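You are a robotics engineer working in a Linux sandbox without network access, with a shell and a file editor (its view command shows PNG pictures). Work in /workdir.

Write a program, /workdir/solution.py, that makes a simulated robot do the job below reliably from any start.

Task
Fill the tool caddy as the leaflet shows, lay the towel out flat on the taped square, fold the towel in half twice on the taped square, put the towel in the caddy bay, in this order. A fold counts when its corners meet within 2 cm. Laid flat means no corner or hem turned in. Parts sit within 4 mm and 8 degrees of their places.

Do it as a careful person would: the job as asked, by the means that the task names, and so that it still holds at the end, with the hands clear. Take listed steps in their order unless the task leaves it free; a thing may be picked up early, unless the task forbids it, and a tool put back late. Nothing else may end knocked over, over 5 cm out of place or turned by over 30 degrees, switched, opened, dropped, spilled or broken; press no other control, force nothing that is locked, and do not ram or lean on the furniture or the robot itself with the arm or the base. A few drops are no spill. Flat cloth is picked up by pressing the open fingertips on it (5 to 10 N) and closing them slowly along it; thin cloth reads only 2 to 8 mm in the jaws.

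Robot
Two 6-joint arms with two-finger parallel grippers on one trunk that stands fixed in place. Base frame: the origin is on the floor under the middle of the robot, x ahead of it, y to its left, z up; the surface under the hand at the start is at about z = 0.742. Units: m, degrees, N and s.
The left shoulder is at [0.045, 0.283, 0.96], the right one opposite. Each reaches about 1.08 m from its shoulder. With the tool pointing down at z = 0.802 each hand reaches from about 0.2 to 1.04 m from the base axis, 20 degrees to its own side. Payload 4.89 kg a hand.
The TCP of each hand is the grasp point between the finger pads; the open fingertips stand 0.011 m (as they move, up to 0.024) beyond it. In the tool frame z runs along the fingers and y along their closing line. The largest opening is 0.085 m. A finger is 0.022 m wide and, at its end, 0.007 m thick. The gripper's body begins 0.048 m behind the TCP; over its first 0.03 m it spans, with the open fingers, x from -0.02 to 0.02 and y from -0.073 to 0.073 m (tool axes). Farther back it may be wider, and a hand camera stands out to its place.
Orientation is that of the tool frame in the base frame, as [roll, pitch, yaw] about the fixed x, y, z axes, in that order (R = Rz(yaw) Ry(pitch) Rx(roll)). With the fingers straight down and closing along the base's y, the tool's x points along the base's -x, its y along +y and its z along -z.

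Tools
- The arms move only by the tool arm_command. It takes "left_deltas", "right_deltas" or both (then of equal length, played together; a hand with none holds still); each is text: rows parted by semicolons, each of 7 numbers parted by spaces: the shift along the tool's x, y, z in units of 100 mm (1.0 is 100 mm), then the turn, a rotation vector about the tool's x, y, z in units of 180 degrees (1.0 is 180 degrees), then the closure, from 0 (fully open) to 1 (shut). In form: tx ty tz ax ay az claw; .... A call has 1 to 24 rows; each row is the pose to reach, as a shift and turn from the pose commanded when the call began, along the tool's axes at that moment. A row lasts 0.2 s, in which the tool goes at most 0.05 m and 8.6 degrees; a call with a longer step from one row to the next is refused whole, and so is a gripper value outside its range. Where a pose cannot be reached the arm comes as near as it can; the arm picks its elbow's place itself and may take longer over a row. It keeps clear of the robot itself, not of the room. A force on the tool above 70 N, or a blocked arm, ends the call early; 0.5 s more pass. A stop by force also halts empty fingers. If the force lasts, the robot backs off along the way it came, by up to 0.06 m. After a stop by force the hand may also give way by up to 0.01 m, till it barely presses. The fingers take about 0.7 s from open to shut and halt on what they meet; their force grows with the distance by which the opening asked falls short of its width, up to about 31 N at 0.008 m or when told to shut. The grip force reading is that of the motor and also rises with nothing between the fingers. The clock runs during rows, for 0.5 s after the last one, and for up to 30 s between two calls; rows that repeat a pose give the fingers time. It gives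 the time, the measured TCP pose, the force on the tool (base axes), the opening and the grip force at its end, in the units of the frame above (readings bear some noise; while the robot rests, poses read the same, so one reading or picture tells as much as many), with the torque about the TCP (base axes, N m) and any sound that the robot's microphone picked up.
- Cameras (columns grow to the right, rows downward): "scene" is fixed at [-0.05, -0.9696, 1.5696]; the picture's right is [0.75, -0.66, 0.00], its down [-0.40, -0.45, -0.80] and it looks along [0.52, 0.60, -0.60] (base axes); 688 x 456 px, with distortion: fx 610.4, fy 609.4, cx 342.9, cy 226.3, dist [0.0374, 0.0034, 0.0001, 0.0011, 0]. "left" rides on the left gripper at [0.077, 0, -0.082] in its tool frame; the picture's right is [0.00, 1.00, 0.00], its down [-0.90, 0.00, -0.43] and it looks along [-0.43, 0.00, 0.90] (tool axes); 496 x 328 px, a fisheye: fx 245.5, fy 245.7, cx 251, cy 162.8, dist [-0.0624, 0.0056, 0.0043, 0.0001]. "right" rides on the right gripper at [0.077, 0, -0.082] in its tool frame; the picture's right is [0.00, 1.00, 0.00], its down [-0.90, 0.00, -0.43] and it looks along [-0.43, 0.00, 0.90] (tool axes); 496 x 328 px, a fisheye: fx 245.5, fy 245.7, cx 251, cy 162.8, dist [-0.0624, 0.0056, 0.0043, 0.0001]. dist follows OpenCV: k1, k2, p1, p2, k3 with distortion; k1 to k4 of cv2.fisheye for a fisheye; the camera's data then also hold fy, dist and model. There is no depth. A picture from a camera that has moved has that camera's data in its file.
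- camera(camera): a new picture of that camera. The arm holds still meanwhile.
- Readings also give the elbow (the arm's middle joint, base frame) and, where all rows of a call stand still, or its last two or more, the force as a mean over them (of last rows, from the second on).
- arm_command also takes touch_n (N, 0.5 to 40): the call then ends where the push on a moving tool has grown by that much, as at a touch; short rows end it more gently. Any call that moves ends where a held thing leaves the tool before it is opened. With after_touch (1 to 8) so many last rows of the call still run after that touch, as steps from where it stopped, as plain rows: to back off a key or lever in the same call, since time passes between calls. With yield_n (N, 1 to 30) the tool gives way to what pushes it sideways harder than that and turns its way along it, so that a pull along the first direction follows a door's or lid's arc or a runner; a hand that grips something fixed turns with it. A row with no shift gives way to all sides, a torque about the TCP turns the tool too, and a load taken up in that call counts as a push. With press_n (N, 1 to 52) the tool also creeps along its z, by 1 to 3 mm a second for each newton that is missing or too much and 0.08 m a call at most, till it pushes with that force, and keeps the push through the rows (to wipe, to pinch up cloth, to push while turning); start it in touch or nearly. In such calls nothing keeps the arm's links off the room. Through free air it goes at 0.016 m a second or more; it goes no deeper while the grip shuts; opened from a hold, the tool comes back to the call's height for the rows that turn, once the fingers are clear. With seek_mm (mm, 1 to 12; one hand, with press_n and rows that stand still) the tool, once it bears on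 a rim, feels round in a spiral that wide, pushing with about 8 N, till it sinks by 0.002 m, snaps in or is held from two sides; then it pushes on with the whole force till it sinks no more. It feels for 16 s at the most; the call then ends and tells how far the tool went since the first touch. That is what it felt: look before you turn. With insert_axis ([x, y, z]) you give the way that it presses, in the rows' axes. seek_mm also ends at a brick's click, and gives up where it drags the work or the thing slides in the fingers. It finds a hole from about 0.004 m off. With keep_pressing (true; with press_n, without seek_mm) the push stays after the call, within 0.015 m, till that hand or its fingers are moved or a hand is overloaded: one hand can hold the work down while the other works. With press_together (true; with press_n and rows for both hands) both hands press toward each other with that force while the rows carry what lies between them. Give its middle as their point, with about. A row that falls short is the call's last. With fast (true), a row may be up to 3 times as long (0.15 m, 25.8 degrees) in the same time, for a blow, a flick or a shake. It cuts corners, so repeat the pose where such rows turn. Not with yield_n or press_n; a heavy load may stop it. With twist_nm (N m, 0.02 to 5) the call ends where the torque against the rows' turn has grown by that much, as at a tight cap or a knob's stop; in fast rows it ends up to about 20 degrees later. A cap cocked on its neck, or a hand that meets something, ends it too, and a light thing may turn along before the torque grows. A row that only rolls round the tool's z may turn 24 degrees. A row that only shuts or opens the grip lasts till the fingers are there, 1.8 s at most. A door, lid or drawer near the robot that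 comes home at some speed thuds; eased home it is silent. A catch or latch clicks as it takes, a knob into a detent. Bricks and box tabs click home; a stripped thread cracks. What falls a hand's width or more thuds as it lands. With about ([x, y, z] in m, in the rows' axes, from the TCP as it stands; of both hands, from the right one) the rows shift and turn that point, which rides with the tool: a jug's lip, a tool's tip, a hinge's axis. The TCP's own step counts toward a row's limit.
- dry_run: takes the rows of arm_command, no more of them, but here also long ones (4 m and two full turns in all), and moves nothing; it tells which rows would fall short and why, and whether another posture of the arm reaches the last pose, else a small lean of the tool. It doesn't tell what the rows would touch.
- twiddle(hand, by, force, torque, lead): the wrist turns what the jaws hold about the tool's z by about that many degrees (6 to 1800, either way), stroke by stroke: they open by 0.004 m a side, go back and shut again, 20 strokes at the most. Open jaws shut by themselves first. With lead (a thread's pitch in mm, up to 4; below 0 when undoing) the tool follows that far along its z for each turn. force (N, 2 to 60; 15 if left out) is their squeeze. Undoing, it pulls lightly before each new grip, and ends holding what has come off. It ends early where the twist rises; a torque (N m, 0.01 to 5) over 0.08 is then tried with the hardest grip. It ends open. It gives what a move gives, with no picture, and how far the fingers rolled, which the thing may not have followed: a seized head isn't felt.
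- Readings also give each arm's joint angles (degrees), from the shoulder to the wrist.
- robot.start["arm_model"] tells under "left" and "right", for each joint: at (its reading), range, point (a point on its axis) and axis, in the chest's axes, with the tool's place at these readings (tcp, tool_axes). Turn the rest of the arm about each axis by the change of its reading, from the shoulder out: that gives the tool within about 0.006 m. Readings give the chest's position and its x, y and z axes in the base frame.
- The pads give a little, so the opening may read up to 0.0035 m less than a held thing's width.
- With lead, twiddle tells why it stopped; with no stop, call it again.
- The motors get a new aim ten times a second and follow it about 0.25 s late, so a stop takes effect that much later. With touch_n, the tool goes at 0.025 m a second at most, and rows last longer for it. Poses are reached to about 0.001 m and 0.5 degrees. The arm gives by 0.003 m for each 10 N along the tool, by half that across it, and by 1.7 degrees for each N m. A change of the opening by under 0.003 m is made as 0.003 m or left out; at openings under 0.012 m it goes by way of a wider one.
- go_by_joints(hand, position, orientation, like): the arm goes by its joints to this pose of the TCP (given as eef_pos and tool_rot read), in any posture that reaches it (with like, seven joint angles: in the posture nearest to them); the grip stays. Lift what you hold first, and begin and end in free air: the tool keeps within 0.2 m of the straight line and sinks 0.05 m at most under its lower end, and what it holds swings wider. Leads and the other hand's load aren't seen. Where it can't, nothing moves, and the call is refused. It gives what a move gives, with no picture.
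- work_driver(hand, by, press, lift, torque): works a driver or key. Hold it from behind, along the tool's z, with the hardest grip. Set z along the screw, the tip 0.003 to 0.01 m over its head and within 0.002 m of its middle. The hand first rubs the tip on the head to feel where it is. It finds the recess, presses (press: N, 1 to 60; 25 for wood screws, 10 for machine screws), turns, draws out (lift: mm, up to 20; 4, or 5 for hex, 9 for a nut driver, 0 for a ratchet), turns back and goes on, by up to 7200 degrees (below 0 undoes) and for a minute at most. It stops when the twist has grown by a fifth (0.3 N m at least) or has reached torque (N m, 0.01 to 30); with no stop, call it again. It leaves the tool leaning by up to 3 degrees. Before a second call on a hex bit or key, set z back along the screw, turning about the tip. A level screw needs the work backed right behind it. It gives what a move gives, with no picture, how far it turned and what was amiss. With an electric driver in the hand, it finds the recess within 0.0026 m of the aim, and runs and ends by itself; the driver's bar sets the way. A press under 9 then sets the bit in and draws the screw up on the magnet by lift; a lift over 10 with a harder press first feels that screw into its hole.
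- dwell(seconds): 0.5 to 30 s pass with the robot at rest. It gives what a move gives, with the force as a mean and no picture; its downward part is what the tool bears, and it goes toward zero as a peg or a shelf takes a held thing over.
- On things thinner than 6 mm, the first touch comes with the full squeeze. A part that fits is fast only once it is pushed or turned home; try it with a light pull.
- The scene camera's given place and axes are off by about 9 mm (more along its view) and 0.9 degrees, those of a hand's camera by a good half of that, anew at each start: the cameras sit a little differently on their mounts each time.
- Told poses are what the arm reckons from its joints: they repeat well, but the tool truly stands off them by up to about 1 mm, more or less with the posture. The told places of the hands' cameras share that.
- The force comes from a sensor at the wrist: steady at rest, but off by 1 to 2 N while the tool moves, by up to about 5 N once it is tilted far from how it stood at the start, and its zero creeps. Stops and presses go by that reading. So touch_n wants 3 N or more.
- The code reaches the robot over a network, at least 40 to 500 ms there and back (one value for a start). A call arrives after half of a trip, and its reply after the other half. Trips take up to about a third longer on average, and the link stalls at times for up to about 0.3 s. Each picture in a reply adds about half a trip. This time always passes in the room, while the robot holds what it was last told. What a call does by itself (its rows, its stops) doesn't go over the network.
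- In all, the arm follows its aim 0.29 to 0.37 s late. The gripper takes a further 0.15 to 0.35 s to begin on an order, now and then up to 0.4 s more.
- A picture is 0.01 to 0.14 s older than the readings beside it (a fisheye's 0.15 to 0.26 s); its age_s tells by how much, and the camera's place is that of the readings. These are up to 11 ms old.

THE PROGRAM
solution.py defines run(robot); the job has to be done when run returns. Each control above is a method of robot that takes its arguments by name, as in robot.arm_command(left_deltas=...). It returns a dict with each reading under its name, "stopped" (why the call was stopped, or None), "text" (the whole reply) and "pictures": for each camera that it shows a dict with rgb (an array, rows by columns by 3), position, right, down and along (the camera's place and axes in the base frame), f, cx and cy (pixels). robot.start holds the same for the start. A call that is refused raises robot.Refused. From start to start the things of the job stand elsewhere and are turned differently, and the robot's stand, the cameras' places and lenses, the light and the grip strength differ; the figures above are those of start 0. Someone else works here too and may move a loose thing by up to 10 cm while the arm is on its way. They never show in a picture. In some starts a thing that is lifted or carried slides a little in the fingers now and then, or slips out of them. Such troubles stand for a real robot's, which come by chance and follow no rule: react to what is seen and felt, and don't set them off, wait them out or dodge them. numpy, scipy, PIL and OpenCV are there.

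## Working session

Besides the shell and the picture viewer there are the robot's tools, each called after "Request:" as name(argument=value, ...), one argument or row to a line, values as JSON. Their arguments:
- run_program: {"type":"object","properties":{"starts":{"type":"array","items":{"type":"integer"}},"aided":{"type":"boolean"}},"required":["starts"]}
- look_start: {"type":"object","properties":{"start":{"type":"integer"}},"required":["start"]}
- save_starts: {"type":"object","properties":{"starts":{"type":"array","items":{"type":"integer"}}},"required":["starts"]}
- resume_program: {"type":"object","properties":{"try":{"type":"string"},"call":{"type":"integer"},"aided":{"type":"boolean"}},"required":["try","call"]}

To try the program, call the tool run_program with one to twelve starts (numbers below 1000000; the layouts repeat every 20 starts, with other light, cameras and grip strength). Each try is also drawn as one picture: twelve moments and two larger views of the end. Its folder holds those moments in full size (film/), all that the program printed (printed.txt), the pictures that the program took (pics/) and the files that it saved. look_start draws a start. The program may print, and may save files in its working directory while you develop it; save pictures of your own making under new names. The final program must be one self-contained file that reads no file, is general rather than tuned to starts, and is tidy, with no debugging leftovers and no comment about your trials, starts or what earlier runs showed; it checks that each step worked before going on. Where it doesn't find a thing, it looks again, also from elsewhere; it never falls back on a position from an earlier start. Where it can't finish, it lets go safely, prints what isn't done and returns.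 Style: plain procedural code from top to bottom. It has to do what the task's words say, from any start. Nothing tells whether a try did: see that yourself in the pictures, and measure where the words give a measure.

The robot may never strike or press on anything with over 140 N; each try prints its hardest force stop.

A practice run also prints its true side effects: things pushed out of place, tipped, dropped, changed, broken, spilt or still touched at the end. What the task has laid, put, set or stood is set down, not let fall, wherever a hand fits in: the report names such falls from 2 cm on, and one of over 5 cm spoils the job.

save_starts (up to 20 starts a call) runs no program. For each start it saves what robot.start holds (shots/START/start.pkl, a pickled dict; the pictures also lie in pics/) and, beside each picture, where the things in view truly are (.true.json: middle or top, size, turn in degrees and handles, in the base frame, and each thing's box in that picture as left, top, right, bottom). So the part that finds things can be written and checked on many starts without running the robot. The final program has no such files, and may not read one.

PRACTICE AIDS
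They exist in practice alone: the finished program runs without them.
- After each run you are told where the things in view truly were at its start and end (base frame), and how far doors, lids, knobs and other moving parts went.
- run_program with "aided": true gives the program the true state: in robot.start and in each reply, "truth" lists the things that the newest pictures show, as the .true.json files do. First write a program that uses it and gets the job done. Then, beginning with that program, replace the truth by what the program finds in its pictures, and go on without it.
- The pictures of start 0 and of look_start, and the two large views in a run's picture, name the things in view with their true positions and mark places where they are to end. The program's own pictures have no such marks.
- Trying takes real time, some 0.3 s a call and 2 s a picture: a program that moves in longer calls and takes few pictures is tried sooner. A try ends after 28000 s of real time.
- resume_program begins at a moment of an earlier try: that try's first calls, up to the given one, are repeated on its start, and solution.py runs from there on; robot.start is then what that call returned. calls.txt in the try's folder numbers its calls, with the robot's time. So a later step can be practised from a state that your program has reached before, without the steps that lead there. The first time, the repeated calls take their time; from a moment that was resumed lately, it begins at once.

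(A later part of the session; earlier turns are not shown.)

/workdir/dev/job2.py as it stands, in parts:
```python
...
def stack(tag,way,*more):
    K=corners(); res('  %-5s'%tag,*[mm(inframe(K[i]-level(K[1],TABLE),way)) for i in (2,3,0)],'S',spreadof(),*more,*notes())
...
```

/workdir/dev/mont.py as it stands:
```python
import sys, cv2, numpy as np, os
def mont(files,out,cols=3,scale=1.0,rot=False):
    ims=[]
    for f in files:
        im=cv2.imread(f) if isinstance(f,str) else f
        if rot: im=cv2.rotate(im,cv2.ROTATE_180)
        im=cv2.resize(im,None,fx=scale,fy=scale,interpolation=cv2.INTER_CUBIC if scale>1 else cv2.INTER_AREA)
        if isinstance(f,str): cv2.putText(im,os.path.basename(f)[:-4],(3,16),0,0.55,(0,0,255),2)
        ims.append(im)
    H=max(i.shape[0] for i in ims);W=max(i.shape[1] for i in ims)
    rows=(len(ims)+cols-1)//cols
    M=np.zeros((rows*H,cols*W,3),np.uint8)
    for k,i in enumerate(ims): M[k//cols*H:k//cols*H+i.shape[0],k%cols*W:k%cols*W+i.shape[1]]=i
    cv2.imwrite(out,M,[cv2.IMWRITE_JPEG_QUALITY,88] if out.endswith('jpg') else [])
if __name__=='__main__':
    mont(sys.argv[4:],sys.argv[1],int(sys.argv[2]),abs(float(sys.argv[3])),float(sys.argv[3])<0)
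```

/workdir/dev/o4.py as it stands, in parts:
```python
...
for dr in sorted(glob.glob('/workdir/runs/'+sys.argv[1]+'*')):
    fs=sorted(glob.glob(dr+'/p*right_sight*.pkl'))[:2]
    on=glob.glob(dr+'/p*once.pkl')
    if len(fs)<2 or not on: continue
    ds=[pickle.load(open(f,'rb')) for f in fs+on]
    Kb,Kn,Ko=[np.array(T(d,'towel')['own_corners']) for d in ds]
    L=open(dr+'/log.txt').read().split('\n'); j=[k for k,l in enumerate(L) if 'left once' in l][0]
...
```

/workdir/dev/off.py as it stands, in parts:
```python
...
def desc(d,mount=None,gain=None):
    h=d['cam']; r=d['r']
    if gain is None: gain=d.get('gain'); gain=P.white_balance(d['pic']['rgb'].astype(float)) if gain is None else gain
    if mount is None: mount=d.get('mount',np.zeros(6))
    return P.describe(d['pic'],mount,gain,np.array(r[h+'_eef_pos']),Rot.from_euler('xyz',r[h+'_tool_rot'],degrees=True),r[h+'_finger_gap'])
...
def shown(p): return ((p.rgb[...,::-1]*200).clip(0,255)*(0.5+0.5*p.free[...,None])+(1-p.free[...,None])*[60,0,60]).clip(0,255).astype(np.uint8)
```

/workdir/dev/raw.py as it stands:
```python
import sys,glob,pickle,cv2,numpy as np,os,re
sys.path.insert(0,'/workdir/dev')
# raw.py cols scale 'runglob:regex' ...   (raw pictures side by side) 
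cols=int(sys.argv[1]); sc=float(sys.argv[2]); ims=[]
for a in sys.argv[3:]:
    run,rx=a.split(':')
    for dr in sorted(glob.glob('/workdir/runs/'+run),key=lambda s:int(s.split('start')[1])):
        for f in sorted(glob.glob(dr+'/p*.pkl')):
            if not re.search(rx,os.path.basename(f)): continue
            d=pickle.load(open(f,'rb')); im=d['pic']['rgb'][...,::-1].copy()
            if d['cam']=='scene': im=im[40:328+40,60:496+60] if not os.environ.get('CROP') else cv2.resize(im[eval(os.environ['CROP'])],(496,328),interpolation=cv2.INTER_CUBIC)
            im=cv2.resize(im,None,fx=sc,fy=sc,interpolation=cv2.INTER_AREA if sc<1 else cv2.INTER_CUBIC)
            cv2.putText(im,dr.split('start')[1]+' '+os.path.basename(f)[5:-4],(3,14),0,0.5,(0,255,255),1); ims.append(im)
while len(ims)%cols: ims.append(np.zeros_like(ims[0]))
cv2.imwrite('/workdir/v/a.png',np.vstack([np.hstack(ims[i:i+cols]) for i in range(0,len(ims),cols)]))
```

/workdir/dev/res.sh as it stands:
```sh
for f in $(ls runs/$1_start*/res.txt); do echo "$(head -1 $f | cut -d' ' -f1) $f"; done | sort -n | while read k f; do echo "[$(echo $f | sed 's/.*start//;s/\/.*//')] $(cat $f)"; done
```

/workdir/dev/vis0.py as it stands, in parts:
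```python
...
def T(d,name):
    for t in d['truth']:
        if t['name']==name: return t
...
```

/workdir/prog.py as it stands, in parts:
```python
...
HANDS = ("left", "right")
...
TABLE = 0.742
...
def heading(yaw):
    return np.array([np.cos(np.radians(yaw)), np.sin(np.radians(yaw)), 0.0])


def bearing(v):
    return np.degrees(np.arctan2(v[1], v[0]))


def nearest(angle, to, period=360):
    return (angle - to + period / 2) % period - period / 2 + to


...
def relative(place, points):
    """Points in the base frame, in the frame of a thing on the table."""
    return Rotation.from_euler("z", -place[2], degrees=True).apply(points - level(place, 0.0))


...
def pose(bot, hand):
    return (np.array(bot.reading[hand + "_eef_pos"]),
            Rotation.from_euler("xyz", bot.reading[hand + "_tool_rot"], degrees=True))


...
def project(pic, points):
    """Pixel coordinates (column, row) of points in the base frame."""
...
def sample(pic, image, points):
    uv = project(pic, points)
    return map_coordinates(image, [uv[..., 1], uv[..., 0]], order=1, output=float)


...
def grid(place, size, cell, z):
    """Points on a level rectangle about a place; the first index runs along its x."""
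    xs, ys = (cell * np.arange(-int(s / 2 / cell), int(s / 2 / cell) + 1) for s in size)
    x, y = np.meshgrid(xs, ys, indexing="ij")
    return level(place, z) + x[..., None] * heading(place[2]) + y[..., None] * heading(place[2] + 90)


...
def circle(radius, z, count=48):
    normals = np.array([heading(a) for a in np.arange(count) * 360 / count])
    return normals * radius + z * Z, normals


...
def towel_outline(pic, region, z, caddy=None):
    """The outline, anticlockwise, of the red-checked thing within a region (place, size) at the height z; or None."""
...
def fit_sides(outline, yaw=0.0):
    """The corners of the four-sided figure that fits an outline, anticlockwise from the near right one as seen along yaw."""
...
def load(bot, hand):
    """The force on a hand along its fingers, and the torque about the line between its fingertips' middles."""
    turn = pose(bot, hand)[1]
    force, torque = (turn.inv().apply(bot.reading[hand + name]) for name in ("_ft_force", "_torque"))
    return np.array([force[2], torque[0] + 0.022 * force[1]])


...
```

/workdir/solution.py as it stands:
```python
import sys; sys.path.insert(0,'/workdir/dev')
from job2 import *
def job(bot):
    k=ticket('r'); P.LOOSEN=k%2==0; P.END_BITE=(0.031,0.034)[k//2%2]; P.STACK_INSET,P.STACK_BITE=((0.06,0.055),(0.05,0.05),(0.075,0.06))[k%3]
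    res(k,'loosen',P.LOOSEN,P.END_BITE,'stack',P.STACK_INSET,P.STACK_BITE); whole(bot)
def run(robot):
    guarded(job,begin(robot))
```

```bash
cd /workdir && cat > dev/o8.py <<'EOF'
from off import *
from prog import *
def mm(v): return str(np.round(np.array(v)*1000).astype(int).tolist()).replace(' ','')
for dr in sorted(glob.glob('/workdir/runs/'+sys.argv[1]+'*')):
    fs=sorted(glob.glob(dr+'/p*right_sight*.pkl'))[:2]; on=glob.glob(dr+'/p*once.pkl')
    if len(fs)<2 or not on: continue
    ds=[pickle.load(open(f,'rb')) for f in fs+on]
    Ks=[np.array(T(d,'towel')['own_corners']) for d in ds]; Ko=Ks[2]
    way=bearing(Ko[1]-Ko[0])-90; u=heading(way); v=heading(way+90); f=lambda a:mm([a@u,a@v,a[2]])
    out=[]
    for d,K in zip(ds[:2],Ks):
        r=d['r']; tp=[np.array(r[h+'_eef_pos'])+0.024*Rot.from_euler('xyz',r[h+'_tool_rot'],degrees=True).apply(Z) for h in HANDS]
        out+=[f(tp[0]-K[1]),f(tp[1]-K[0]),'|']
    out+=['held',f(K[2]-tp[0]),f(K[3]-tp[1])]
    o=towel_outline(desc(ds[2]),((*Ko.mean(0)[:2],0),(0.7,0.7)),TABLE+0.003); c=fit_sides(o,30)
    print(dr[-3:],*out,'bottom len',mm([(Ko[1]-c[2])@u,(Ko[0]-c[3])@u]),'err',mm([(Ko[2]-Ko[1])@u,(Ko[3]-Ko[0])@u]))
EOF
cd dev && python3 o8.py 042; cd ..; python3 dev/raw.py 4 0.8 '042_start264:sight' '042_start266:sight' 
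```

```text
260 [-247,-25,138] [-243,44,138] | [-130,-33,125] [-131,35,124] | held [2,24,26] [10,-29,-1] bottom len [181,178] err [1,-13]
261 [-247,-6,139] [-232,63,139] | [-125,-29,125] [-138,40,124] | held [10,28,0] [10,-33,20] bottom len [159,179] err [-4,-14]
262 [-229,22,140] [-242,72,139] | [-123,-8,124] [-135,41,124] | held [9,30,-1] [11,-36,0] bottom len [143,183] err [12,-7]
263 [-251,-18,140] [-247,43,138] | [-129,-28,124] [-134,33,124] | held [9,28,0] [8,-33,2] bottom len [162,181] err [11,-6]
264 [-249,-14,139] [-247,51,140] | [-131,-26,124] [-132,36,124] | held [12,23,0] [7,-33,1] bottom len [162,176] err [17,-7]
266 [-250,-19,139] [-237,46,140] | [-128,-31,124] [-130,35,123] | held [3,35,0] [3,-33,15] bottom len [162,174] err [-8,-4]
267 [-235,-37,127] [-246,29,139] | [-119,-34,112] [-131,32,124] | held [12,32,1] [0,-22,1] bottom len [157,180] err [8,-13]
270 [-251,-9,140] [-248,52,139] | [-129,-25,124] [-132,35,124] | held [10,25,-2] [3,-35,2] bottom len [162,178] err [-10,-12]
272 [-250,-12,139] [-249,49,138] | [-129,-27,123] [-134,34,124] | held [11,25,-1] [7,-33,2] bottom len [162,181] err [15,-12]
273 [-251,-14,138] [-249,49,140] | [-129,-28,124] [-133,34,124] | held [9,27,0] [6,-34,0] bottom len [161,180] err [15,-12]
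275 [-250,-14,140] [-244,50,136] | [-127,-28,124] [-132,35,122] | held [8,28,-2] [8,-31,4] bottom len [161,177] err [18,-7]
277 [-247,-3,138] [-234,67,139] | [-126,-27,124] [-136,44,124] | held [9,28,-2] [3,-30,18] bottom len [160,179] err [-5,-9]
```

View /workdir/v/a.png

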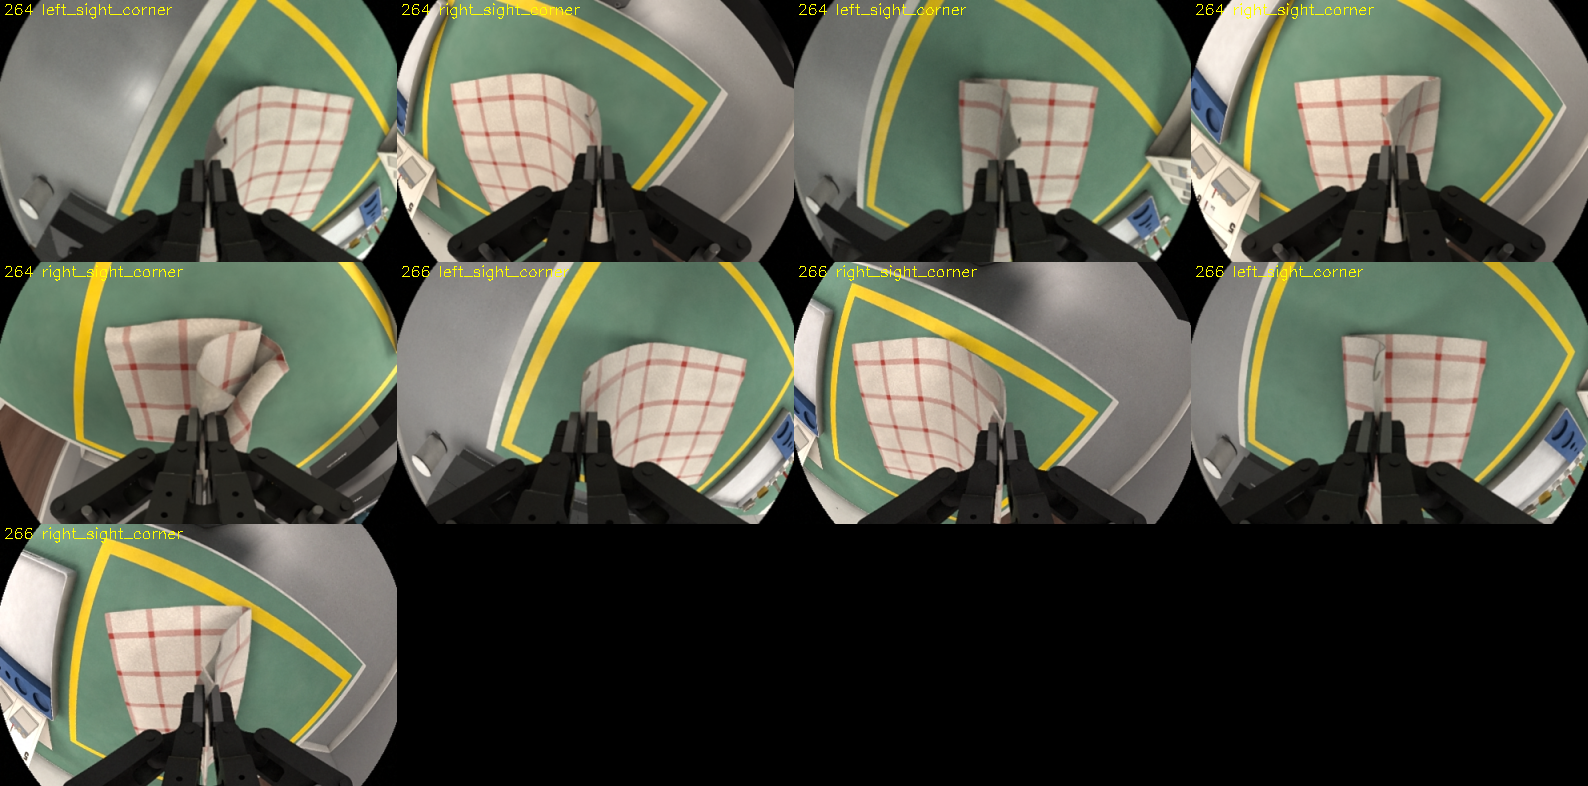

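```bash
cd /workdir && cat > dev/o9.py <<'EOF'
from off import *
from prog import *
ims=[]
for dr in sorted(glob.glob('/workdir/runs/'+sys.argv[1]+'*')):
    if dr[-3:] not in sys.argv[2:]: continue
    fs=[sorted(glob.glob(dr+'/p*%s_sight*.pkl'%h))[1] for h in ('right','left')]+glob.glob(dr+'/p*once.pkl')[:1]
    ds=[pickle.load(open(f,'rb')) for f in fs]
    K=np.array(T(ds[2],'towel')['own_corners']); way=bearing(K[1]-K[0])-90; c=(K[0]+K[1])/2-0.09*heading(way)
    for d in ds:
        p=desc(d); g=grid((c[0],c[1],way+180),(0.26,0.36),0.0008,TABLE+0.004)
        im=(np.stack([sample(p,p.rgb[...,k],g) for k in (2,1,0)],-1)*210).clip(0,255).astype(np.uint8).copy()
        for x in (0,0.175): y=int((0.13-0.09+x)/0.0008); cv2.line(im,(0,y),(im.shape[1],y),(255,0,0),1)
        cv2.putText(im,dr[-3:]+d['cam'],(3,12),0,0.45,(0,0,0),1); ims.append(im)
mont(ims,'/workdir/v/a.png',3,1)
EOF
cd dev && python3 o9.py 042 264 266 270
```

```text
(no output)
```

View /workdir/v/a.png

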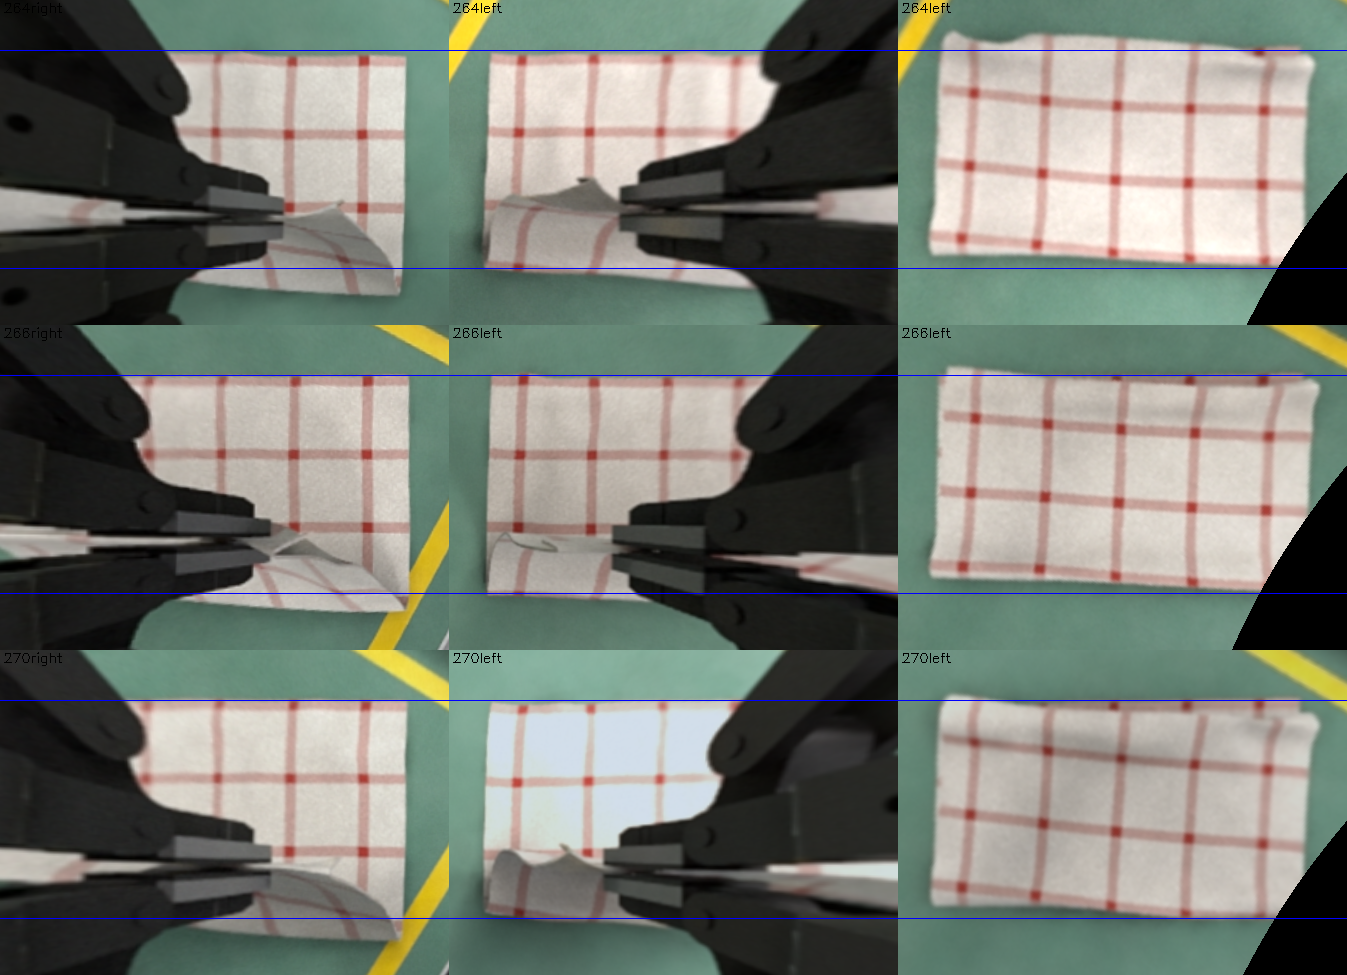

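```bash
cd /workdir && bash dev/res.sh 041 | grep -v "^lay" | cut -c1-130; cd dev; python3 o8.py 041 | sed 's/.*held/held/'; cd ..; diff <(sed -n '/^def fold_first/,/^def stow/p' runs/041_start*/prog_used.py | head -52) <(sed -n '/^def fold_first/,/^def stow/p' prog.py); python3 dev/show2.py 0.13 5 300 '041*:twice:-1'
```

```text
[243] 0 (0.04, 0.048) 0.032 carry 0
  ONCE [43,-4,1] [-13,-6,2] z [1,1,2,3] [29,29] sight [-14,26] [-1,-3] [-18,26] [0,-4]
[249] 1 (0.045, 0.038) 0.03 carry 1
  ONCE [-7,-2,2] [-13,-2,3] z [1,1,3,4] [37,44] sight [1,-3] [0,-1] [2,0] [1,-2]
  opened [1,2,2] [-33,13,46] [-28,16,32] S 57 top 46
  TWICE  [1,2,2] [5,11,15] [-8,13,8] S 18 top 25
   [44,37] [3,-1]
  BAY    [4,-4,5] [9,-3,14] [-2,-5,8] S 13 top 46
   [65] centre [-14,-1,13]
[244] 2 (0.035, 0.055) 0.035 carry 2
  ONCE [16,-1,13] [-19,-2,2] z [1,1,14,3] [55,28] sight [-20,23] [0,-1] [-9,12] [-2,-1]
  opened [10,0,8] [-23,22,42] [-14,14,36] S 52 top 42
  TWICE  [11,1,7] [26,28,15] [12,15,13] S 40 top 26
   [64,48] [-10,-4]
[240] 3 (0.04, 0.048) 0.032 carry 3
[250] 4 (0.045, 0.038) 0.03 carry 0
  ONCE [11,4,18] [13,-7,8] z [2,1,19,10] [43,32] sight [-26,18] [-8,12] [-17,11] [-10,12]
  opened [8,-4,9] [-2,12,44] [-119,60,12] S 142 top 44
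  TWICE  [9,-5,10] [19,-2,21] [-120,59,12] S 151 top 42
   [52,40] -
[257] 5 (0.035, 0.055) 0.035 carry 1
  ONCE [-2,-6,2] [-17,0,2] z [1,1,3,3] [25,25] sight [0,-2] [0,0] [1,-3] [-1,0]
  opened [-3,1,3] [-66,12,19] [-69,3,8] S 69 top 29
  TWICE  [-3,1,3] [-57,17,22] [-62,7,9] S 63 top 26
   [67,48] [1,-2]
[253] 6 (0.04, 0.048) 0.032 carry 2
  ONCE [12,1,11] [-19,-4,1] z [1,1,12,2] [27,27] sight [-17,20] [-3,0] [-10,12] [-1,-1]
  opened [11,3,4] [-17,1,44] [-22,-9,41] S 50 top 44
  TWICE  [11,3,3] [24,2,20] [22,-8,15] S 30 top 25
   [36,36] -
  BAY    [60,-39,19] [91,-130,19] [80,-144,13] S 165 top 36
   [40,40] centre [-16,5,15]
[255] 7 (0.045, 0.038) 0.03 carry 3
  ONCE [-1,-4,2] [-16,-1,3] z [1,1,3,4] [32,40] sight [-1,-3] [-2,0] [-1,0] [-1,0]
  opened [-4,0,2] [-27,24,45] [-29,6,21] S 56 top 45
  TWICE  [-4,0,2] [23,21,5] [-10,9,23] S 39 top 24
   [32,32] -
[241] 8 (0.035, 0.055) 0.035 carry 0
  ONCE [-4,-7,2] [-14,-1,2] z [1,1,3,3] [34,30] sight [3,1] [0,-1] [2,0] [-1,-1]
  opened [-4,1,3] [-63,10,18] [-65,1,7] S 66 top 32
  TWICE  [-3,2,3] [-55,18,24] [-58,7,8] S 62 top 28
   [42,49] [0,-1]
[245] 9 (0.04, 0.048) 0.032 carry 1
  ONCE [-5,-5,2] [-16,-2,3] z [1,1,3,4] [27,44] sight [-10,12] [1,-2] [1,-1] [0,-1]
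  opened [-4,0,3] [-22,13,36] [-19,-2,32] S 43 top 36
  TWICE  [-3,1,3] [4,14,13] [-6,-1,12] S 18 top 25
   [48,88] -
  BAY    [2,-1,6] [7,11,5] [1,-2,16] S 17 top 36
   [72] centre [-23,8,13]
[252] 10 (0.045, 0.038) 0.03 carry 2
  ONCE [7,11,8] [-21,-3,2] z [1,1,9,3] [29,29] sight - [2,0] [-15,-2] [1,-1]
  opened [14,-12,4] [-3,10,38] [-48,-16,14] S 62 top 38
  TWICE  [13,-13,1] [22,2,2] [-1,-10,25] S 34 top 25
   [44,31] -
  BAY    [101,-123,11] [101,-116,8] [81,-131,24] S 158 top 34
   [44,36] centre [-15,14,13]
[242] 11 (0.035, 0.055) 0.035 carry 3
FAILED Unfinished('an arm was stopped on its way')
held [10,30,0] [-1,-35,14] bottom len [178,179] err [-4,-14]
held [13,28,1] [5,-30,0] bottom len [115,165] err [41,-14]
held [15,25,0] [2,-30,0] bottom len [145,180] err [15,-19]
held [14,23,-1] [5,-30,5] bottom len [181,177] err [-6,-16]
held [10,28,-2] [7,-32,0] bottom len [180,179] err [-7,-13]
held [11,24,0] [6,-32,3] bottom len [140,138] err [12,13]
held [14,28,0] [5,-30,2] bottom len [158,178] err [8,-21]
held [15,25,-2] [3,-33,-1] bottom len [145,177] err [12,-19]
held [12,22,-2] [1,-34,4] bottom len [180,177] err [-1,-16]
held [8,30,-1] [5,-30,19] bottom len [179,180] err [-2,-17]
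1c1
< def fold_first(bot, corners, middle):
---
> def fold_first(bot, outline):
2a3
>     corners = fit_sides(outline)
4,5c5
<     hover(bot, grips, BITE)
<     pinch(bot, grips, BITE)
---
>     take_edge(bot, outline, grips, BITE)
7,8c7,8
<     first, out, hang = grips["left"].out, SPINE - 90, TOWEL[0] - 0.025
<     hem = middle + TOWEL[0] / 4 * heading(out)
---
>     first, out = grips["left"].out, SPINE - 90
>     hem = folding_spot(bot) + TOWEL[0] / 4 * heading(out)
10,11c10,11
<     def station(point, out, ahead, height):
<         return point + ahead * heading(out) + height * Z, out, width
---
>     def stations(point, out, *steps):
>         return [(point + ahead * heading(out) + height * Z, out, width) for ahead, height in steps]
13,16c13,15
<     carry(bot, hold_poses(grips, [station(held, first, -0.01, 0.07), station(held, first, -0.35 * hang, 0.85 * hang),
<                                   station(hem, (first + out) / 2, -0.03, hang + 0.04), station(hem, out, 0.02, hang + 0.04)]),
<           step=0.035, hold=3)
<     carry(bot, hold_poses(grips, [station(hem, out, 0.005, hang + 0.005), station(hem, out, -0.225, 0.14)]), step=0.025, hold=2)
---
>     carry(bot, hold_poses(grips, stations(held, first, (-0.01, 0.07), (-0.115, 0.275)) + stations(hem, (first + out) / 2, (0, 0.375))
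>                           + stations(hem, out, (DRAG, 0.375))), step=0.035, hold=3)
>     carry(bot, hold_poses(grips, stations(hem, out, (DRAG, 0.335), (-0.045, 0.285), (-0.125, 0.245), (-0.24, 0.14))), step=0.025, hold=3)
18,19c17
<     carry(bot, hold_poses(grips, [station(hem, out, *step) for step in ((-0.15, 0.125), (-0.10, 0.09), (-0.075, 0.05))]),
<           step=0.02, hold=2)
---
>     carry(bot, hold_poses(grips, stations(hem, out, (-0.13, 0.125))), step=0.02, hold=3)
21c19,20
<     carry(bot, hold_poses(grips, [station(hem, out + LAND[1], -LAND[0], 0.025)]), step=0.015)
---
>     carry(bot, hold_poses(grips, stations(hem, out + LAND[1], *[(x - LAND[0], z) for x, z in ((-0.046, 0.10), (-0.028, 0.075), (-0.013, 0.05), (0, 0.025))])),
>           step=0.015)
25c24
< def fold_second(bot, corners):
---
> def fold_second(bot, outline):
26a26
>     corners = fit_sides(outline, SPINE)
28,29c28
<     hover(bot, grips, END_BITE)
<     pinch(bot, grips, END_BITE)
---
>     take_edge(bot, outline, grips, END_BITE)
33,36c32,34
<     def arc(target, angles):
<         radius = np.linalg.norm(target - corners[0]) / 2 - FLAP
<         spots = [target - (FLAP + radius * (1 + np.cos(a))) * ahead + max(0.9 * radius * np.sin(a), DROP) * Z for a in np.radians(angles)]
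<         return {hand: [tips(hand, spot + aside[hand], grip.yaw, splay=SPLAY) for spot in spots] for hand, grip in grips.items()}
---
>     def way(target, *steps):
>         return {hand: [tips(hand, target + aside[hand] + x * ahead + z * Z, grip.yaw, splay=SPLAY) for x, z in steps]
>                 for hand, grip in grips.items()}
38c36
<     carry(bot, arc(corners[1], range(20, 141, 20)), step=0.025, hold=2)
---
>     carry(bot, way(corners[1], (-0.245, 0.035), (-0.21, 0.075), (-0.16, 0.095), (-0.11, 0.09)), step=0.025, hold=3)
40,41c38
<     carry(bot, arc(corners[1] if seen is None else seen, (160, 180)), step=0.015)
<     move(bot, {hand: [(None, None, 0.04)] for hand in HANDS}, hold=3)
---
>     carry(bot, way(corners[1] if seen is None else seen, (-FLAP - 0.03, 0.068), (-FLAP - 0.016, 0.045), (-FLAP, DROP)), step=0.015)
47c44,46
<     move(bot, {hand: [(pose(bot, hand)[0] + 0.04 * ahead,)] for hand in HANDS}, step=0.01)
---
>     if LOOSEN:
>         move(bot, {hand: [(None, None, 0.015)] for hand in HANDS}, hold=2)
>     move(bot, {hand: [(pose(bot, hand)[0] + x * ahead, None, opening) for x, opening in ((0.03, 0.06), (0.05, 0.06))] for hand in HANDS}, step=0.01)
50,52c49
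< def stow(bot, grips, length, bite):
< def fold_first(bot, corners, middle):
<     """Lifts the flat towel by its far hem, lays its lower half down backward and brings the hem onto the free one."""
---
> def stow(bot, outline):
```

View /workdir/v/a.png

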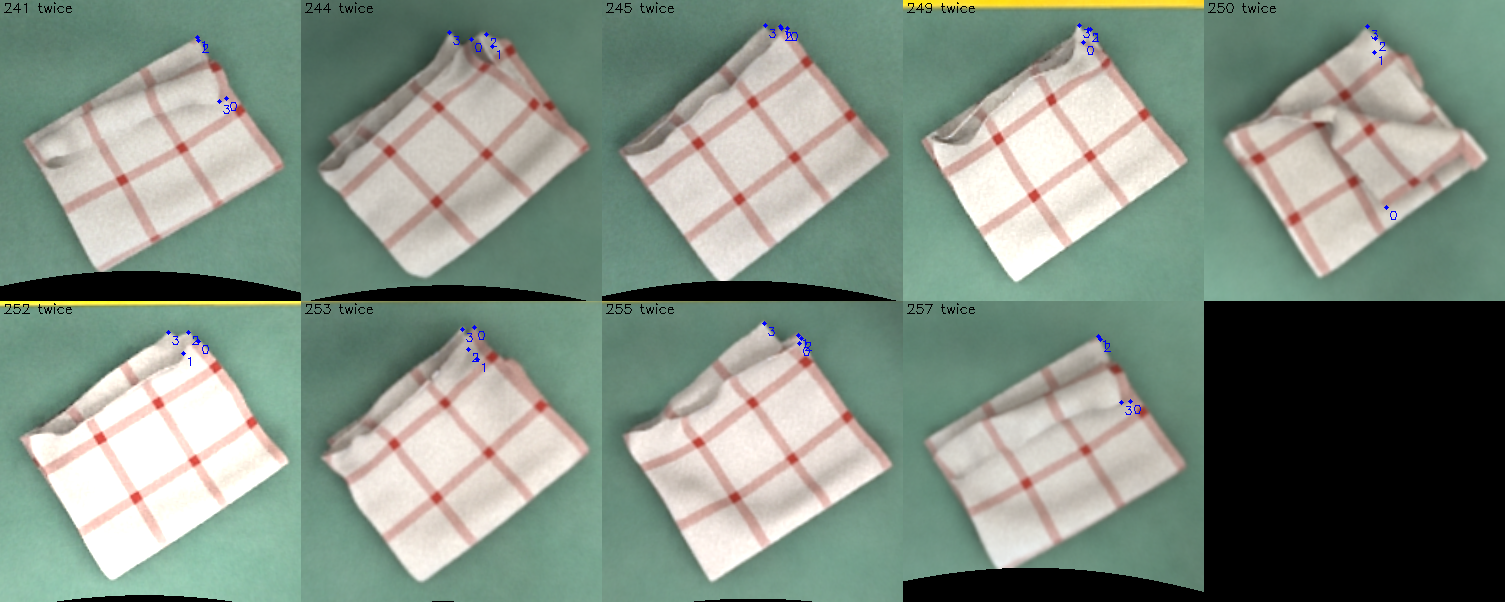

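```bash
cd /workdir && cat > dev/o10.py <<'EOF'
from off import *
from prog import *
# o10.py run tag cols starts... : rectified, contrast-stretched
ims=[]; tag=sys.argv[2]
for dr in sorted(glob.glob('/workdir/runs/'+sys.argv[1]+'*')):
    if sys.argv[4:] and dr.split('start')[1] not in sys.argv[4:]: continue
    for f in sorted(glob.glob(dr+'/p*_%s.pkl'%tag))[-1:]:
        d=pickle.load(open(f,'rb')); K=np.array(T(d,'towel')['own_corners']); p=desc(d)
        if tag=='once': way=bearing(K[1]-K[0])-90; c=(K[0]+K[1])/2-0.08*heading(way); size=(0.22,0.33); cell=0.0009
        else:
            o=towel_outline(p,((*K[1][:2],0),(0.6,0.6)),TABLE+0.003); way=nearest(cv2.minAreaRect(o[:,:2].astype(np.float32))[2],bearing(K[1]-o.mean(0))+50,90); c=K[1]-0.06*heading(way)+0.075*heading(way+90); size=(0.20,0.23); cell=0.0008
        g=grid((c[0],c[1],way+180),size,cell,TABLE+0.004)
        im=np.stack([sample(p,p.rgb[...,k],g) for k in (2,1,0)],-1); w=np.percentile(im[...,1],90)
        im=((im/w-0.4)*390).clip(0,255).astype(np.uint8).copy()
        for i,q in enumerate(K):
            q=p.position+(q-p.position)*(TABLE+0.004-p.position[2])/(q[2]-p.position[2]); r=relative((c[0],c[1],way+180),q)
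            uv=(int((r[1]+size[1]/2)/cell),int((r[0]+size[0]/2)/cell)); cv2.circle(im,uv,2,(255,0,0),-1); cv2.putText(im,str(i),(uv[0]+3,uv[1]+10),0,0.35,(255,120,0),1)
        cv2.putText(im,dr.split('start')[1],(3,im.shape[0]-4),0,0.45,(0,255,255),1); ims.append(im)
mont(ims,'/workdir/v/a.png',int(sys.argv[3]),1)
EOF
cd dev && python3 o10.py 041 once 3 241 245 249 255 257 244
```

```text
(no output)
```

View /workdir/v/a.png

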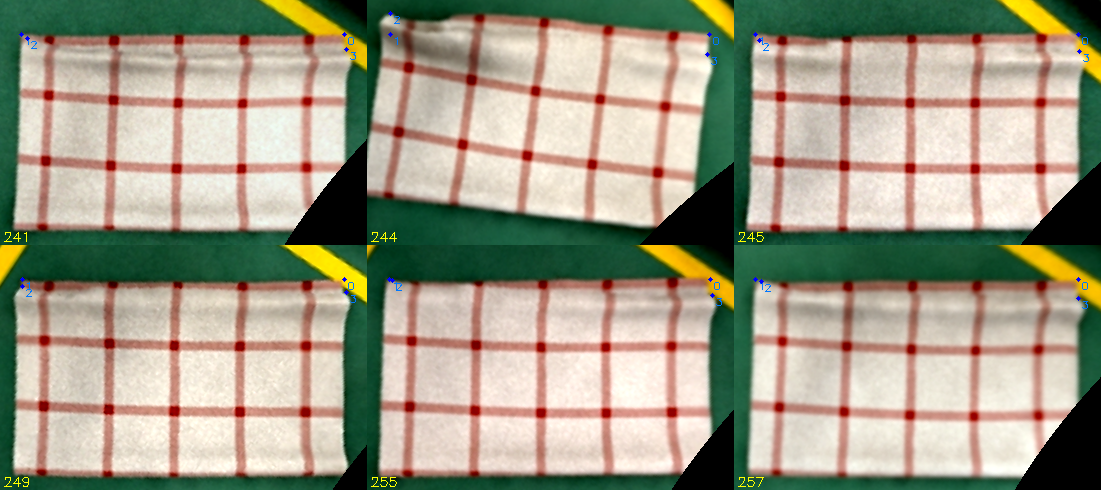

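```bash
cd /workdir; for r in 026 028 030 031 032 033 034 035 036 037 038 039 040; do echo "== $r $(ls -d runs/${r}_* 2>/dev/null | wc -l)"; grep -ho "flip[2]*(\|under[2]*(" runs/${r}_*/solution.py 2>/dev/null | sort | uniq -c | tr '\n' ' '; done
```

```text
== 026 12
== 028 1
== 030 1
== 031 12
     24 under( == 032 12
     12 flip(      24 under( == 033 12
     12 flip(      24 under( == 034 1
      1 flip(       1 under( == 035 1
      1 flip(       1 under( == 036 1
      1 flip(       1 under( == 037 1
== 038 12
     12 flip2(      12 under2( == 039 1
== 040 8
      8 flip2(       8 under2( 
```

```bash
cd /workdir && cat > dev/o11.py <<'EOF'
from off import *
from prog import *
ims=[]
for dr in sorted(glob.glob('/workdir/runs/'+sys.argv[1]+'*')):
    if dr[-3:] not in sys.argv[2:]: continue
    fs=sorted(glob.glob(dr+'/p*.pkl')); i=[k for k,f in enumerate(fs) if 'once' in f][-1]
    d0=pickle.load(open(fs[i],'rb')); K=np.array(T(d0,'towel')['own_corners']); o=towel_outline(desc(d0),((*K.mean(0)[:2],0),(0.7,0.7)),TABLE+0.002)
    for f in fs[i+1:i+3]:
        if 'still' not in f: continue
        d=pickle.load(open(f,'rb')); p=desc(d); im=shown(p).copy()
        for q in project(p,o[::4]): cv2.circle(im,(int(q[0]),int(q[1])),1,(255,0,0),-1)
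        cv2.putText(im,dr[-3:]+d['cam'],(3,12),0,0.45,(0,255,255),1); ims.append(im)
mont(ims,'/workdir/v/a.png',3,1)
EOF
cd dev && python3 o11.py 042 261 266 277 260
```

```text
(no output)
```

View /workdir/v/a.png

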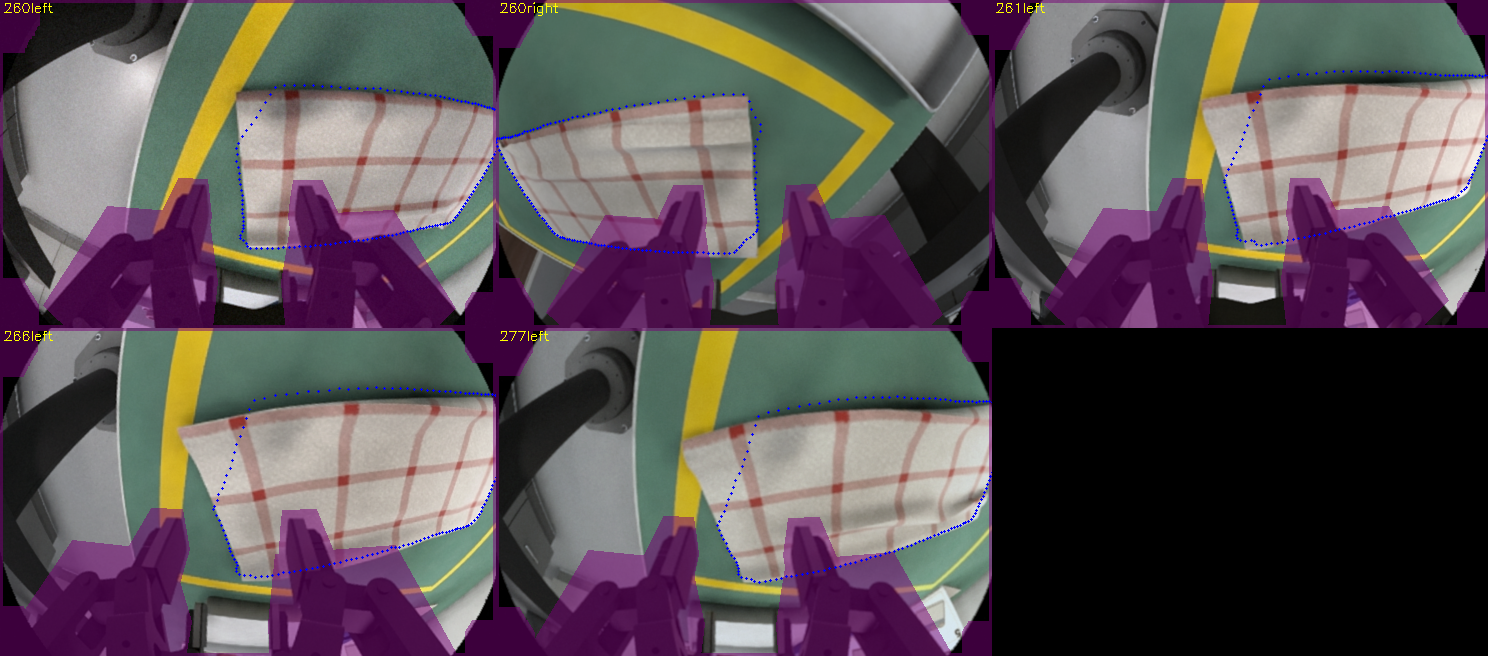

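```bash
cd /workdir && python3 dev/raw.py 4 0.7 '042_start266:p020|once' '042_start264:once|twice'; grep -B1 "left once\|pic 20 " runs/042_start266/log.txt | cut -c1-150; python3 - <<'EOF'
import pickle,glob
for f in glob.glob('/workdir/runs/042_start26[46]/p*once.pkl')+glob.glob('/workdir/runs/042_start266/p020*'):
    d=pickle.load(open(f,'rb')); print(f[-30:],d['r']['left_tool_rot'],d['pic']['position'],d['pic']['along'])
EOF
```

```text
 72  129.8  388 find_towel         l [0.7089,0.2905,1.0954] F[0.6,0.2,-0.3] gap 0.0851 g0  
 73   pic 20 left find_towel
--
 98  178.8  534 find_towel         l [0.6739,0.2299,0.996] F[0.4,0.3,-0.4] gap 0.0836 g0  
 99   pic 27 left once
42_start266/p027_left_once.pkl [179.9, -12.0, 179.8] [0.6161 0.2303 1.0915] [ 2.327e-01 -7.000e-04 -9.725e-01]
42_start264/p024_left_once.pkl [-180.0, -11.9, 179.7] [0.5791 0.1681 1.0901] [ 2.353e-01  3.000e-04 -9.719e-01]
rt266/p020_left_find_towel.pkl [179.9, -12.0, 179.9] [0.6509 0.2911 1.1914] [ 2.335e-01 -9.000e-04 -9.723e-01]
```

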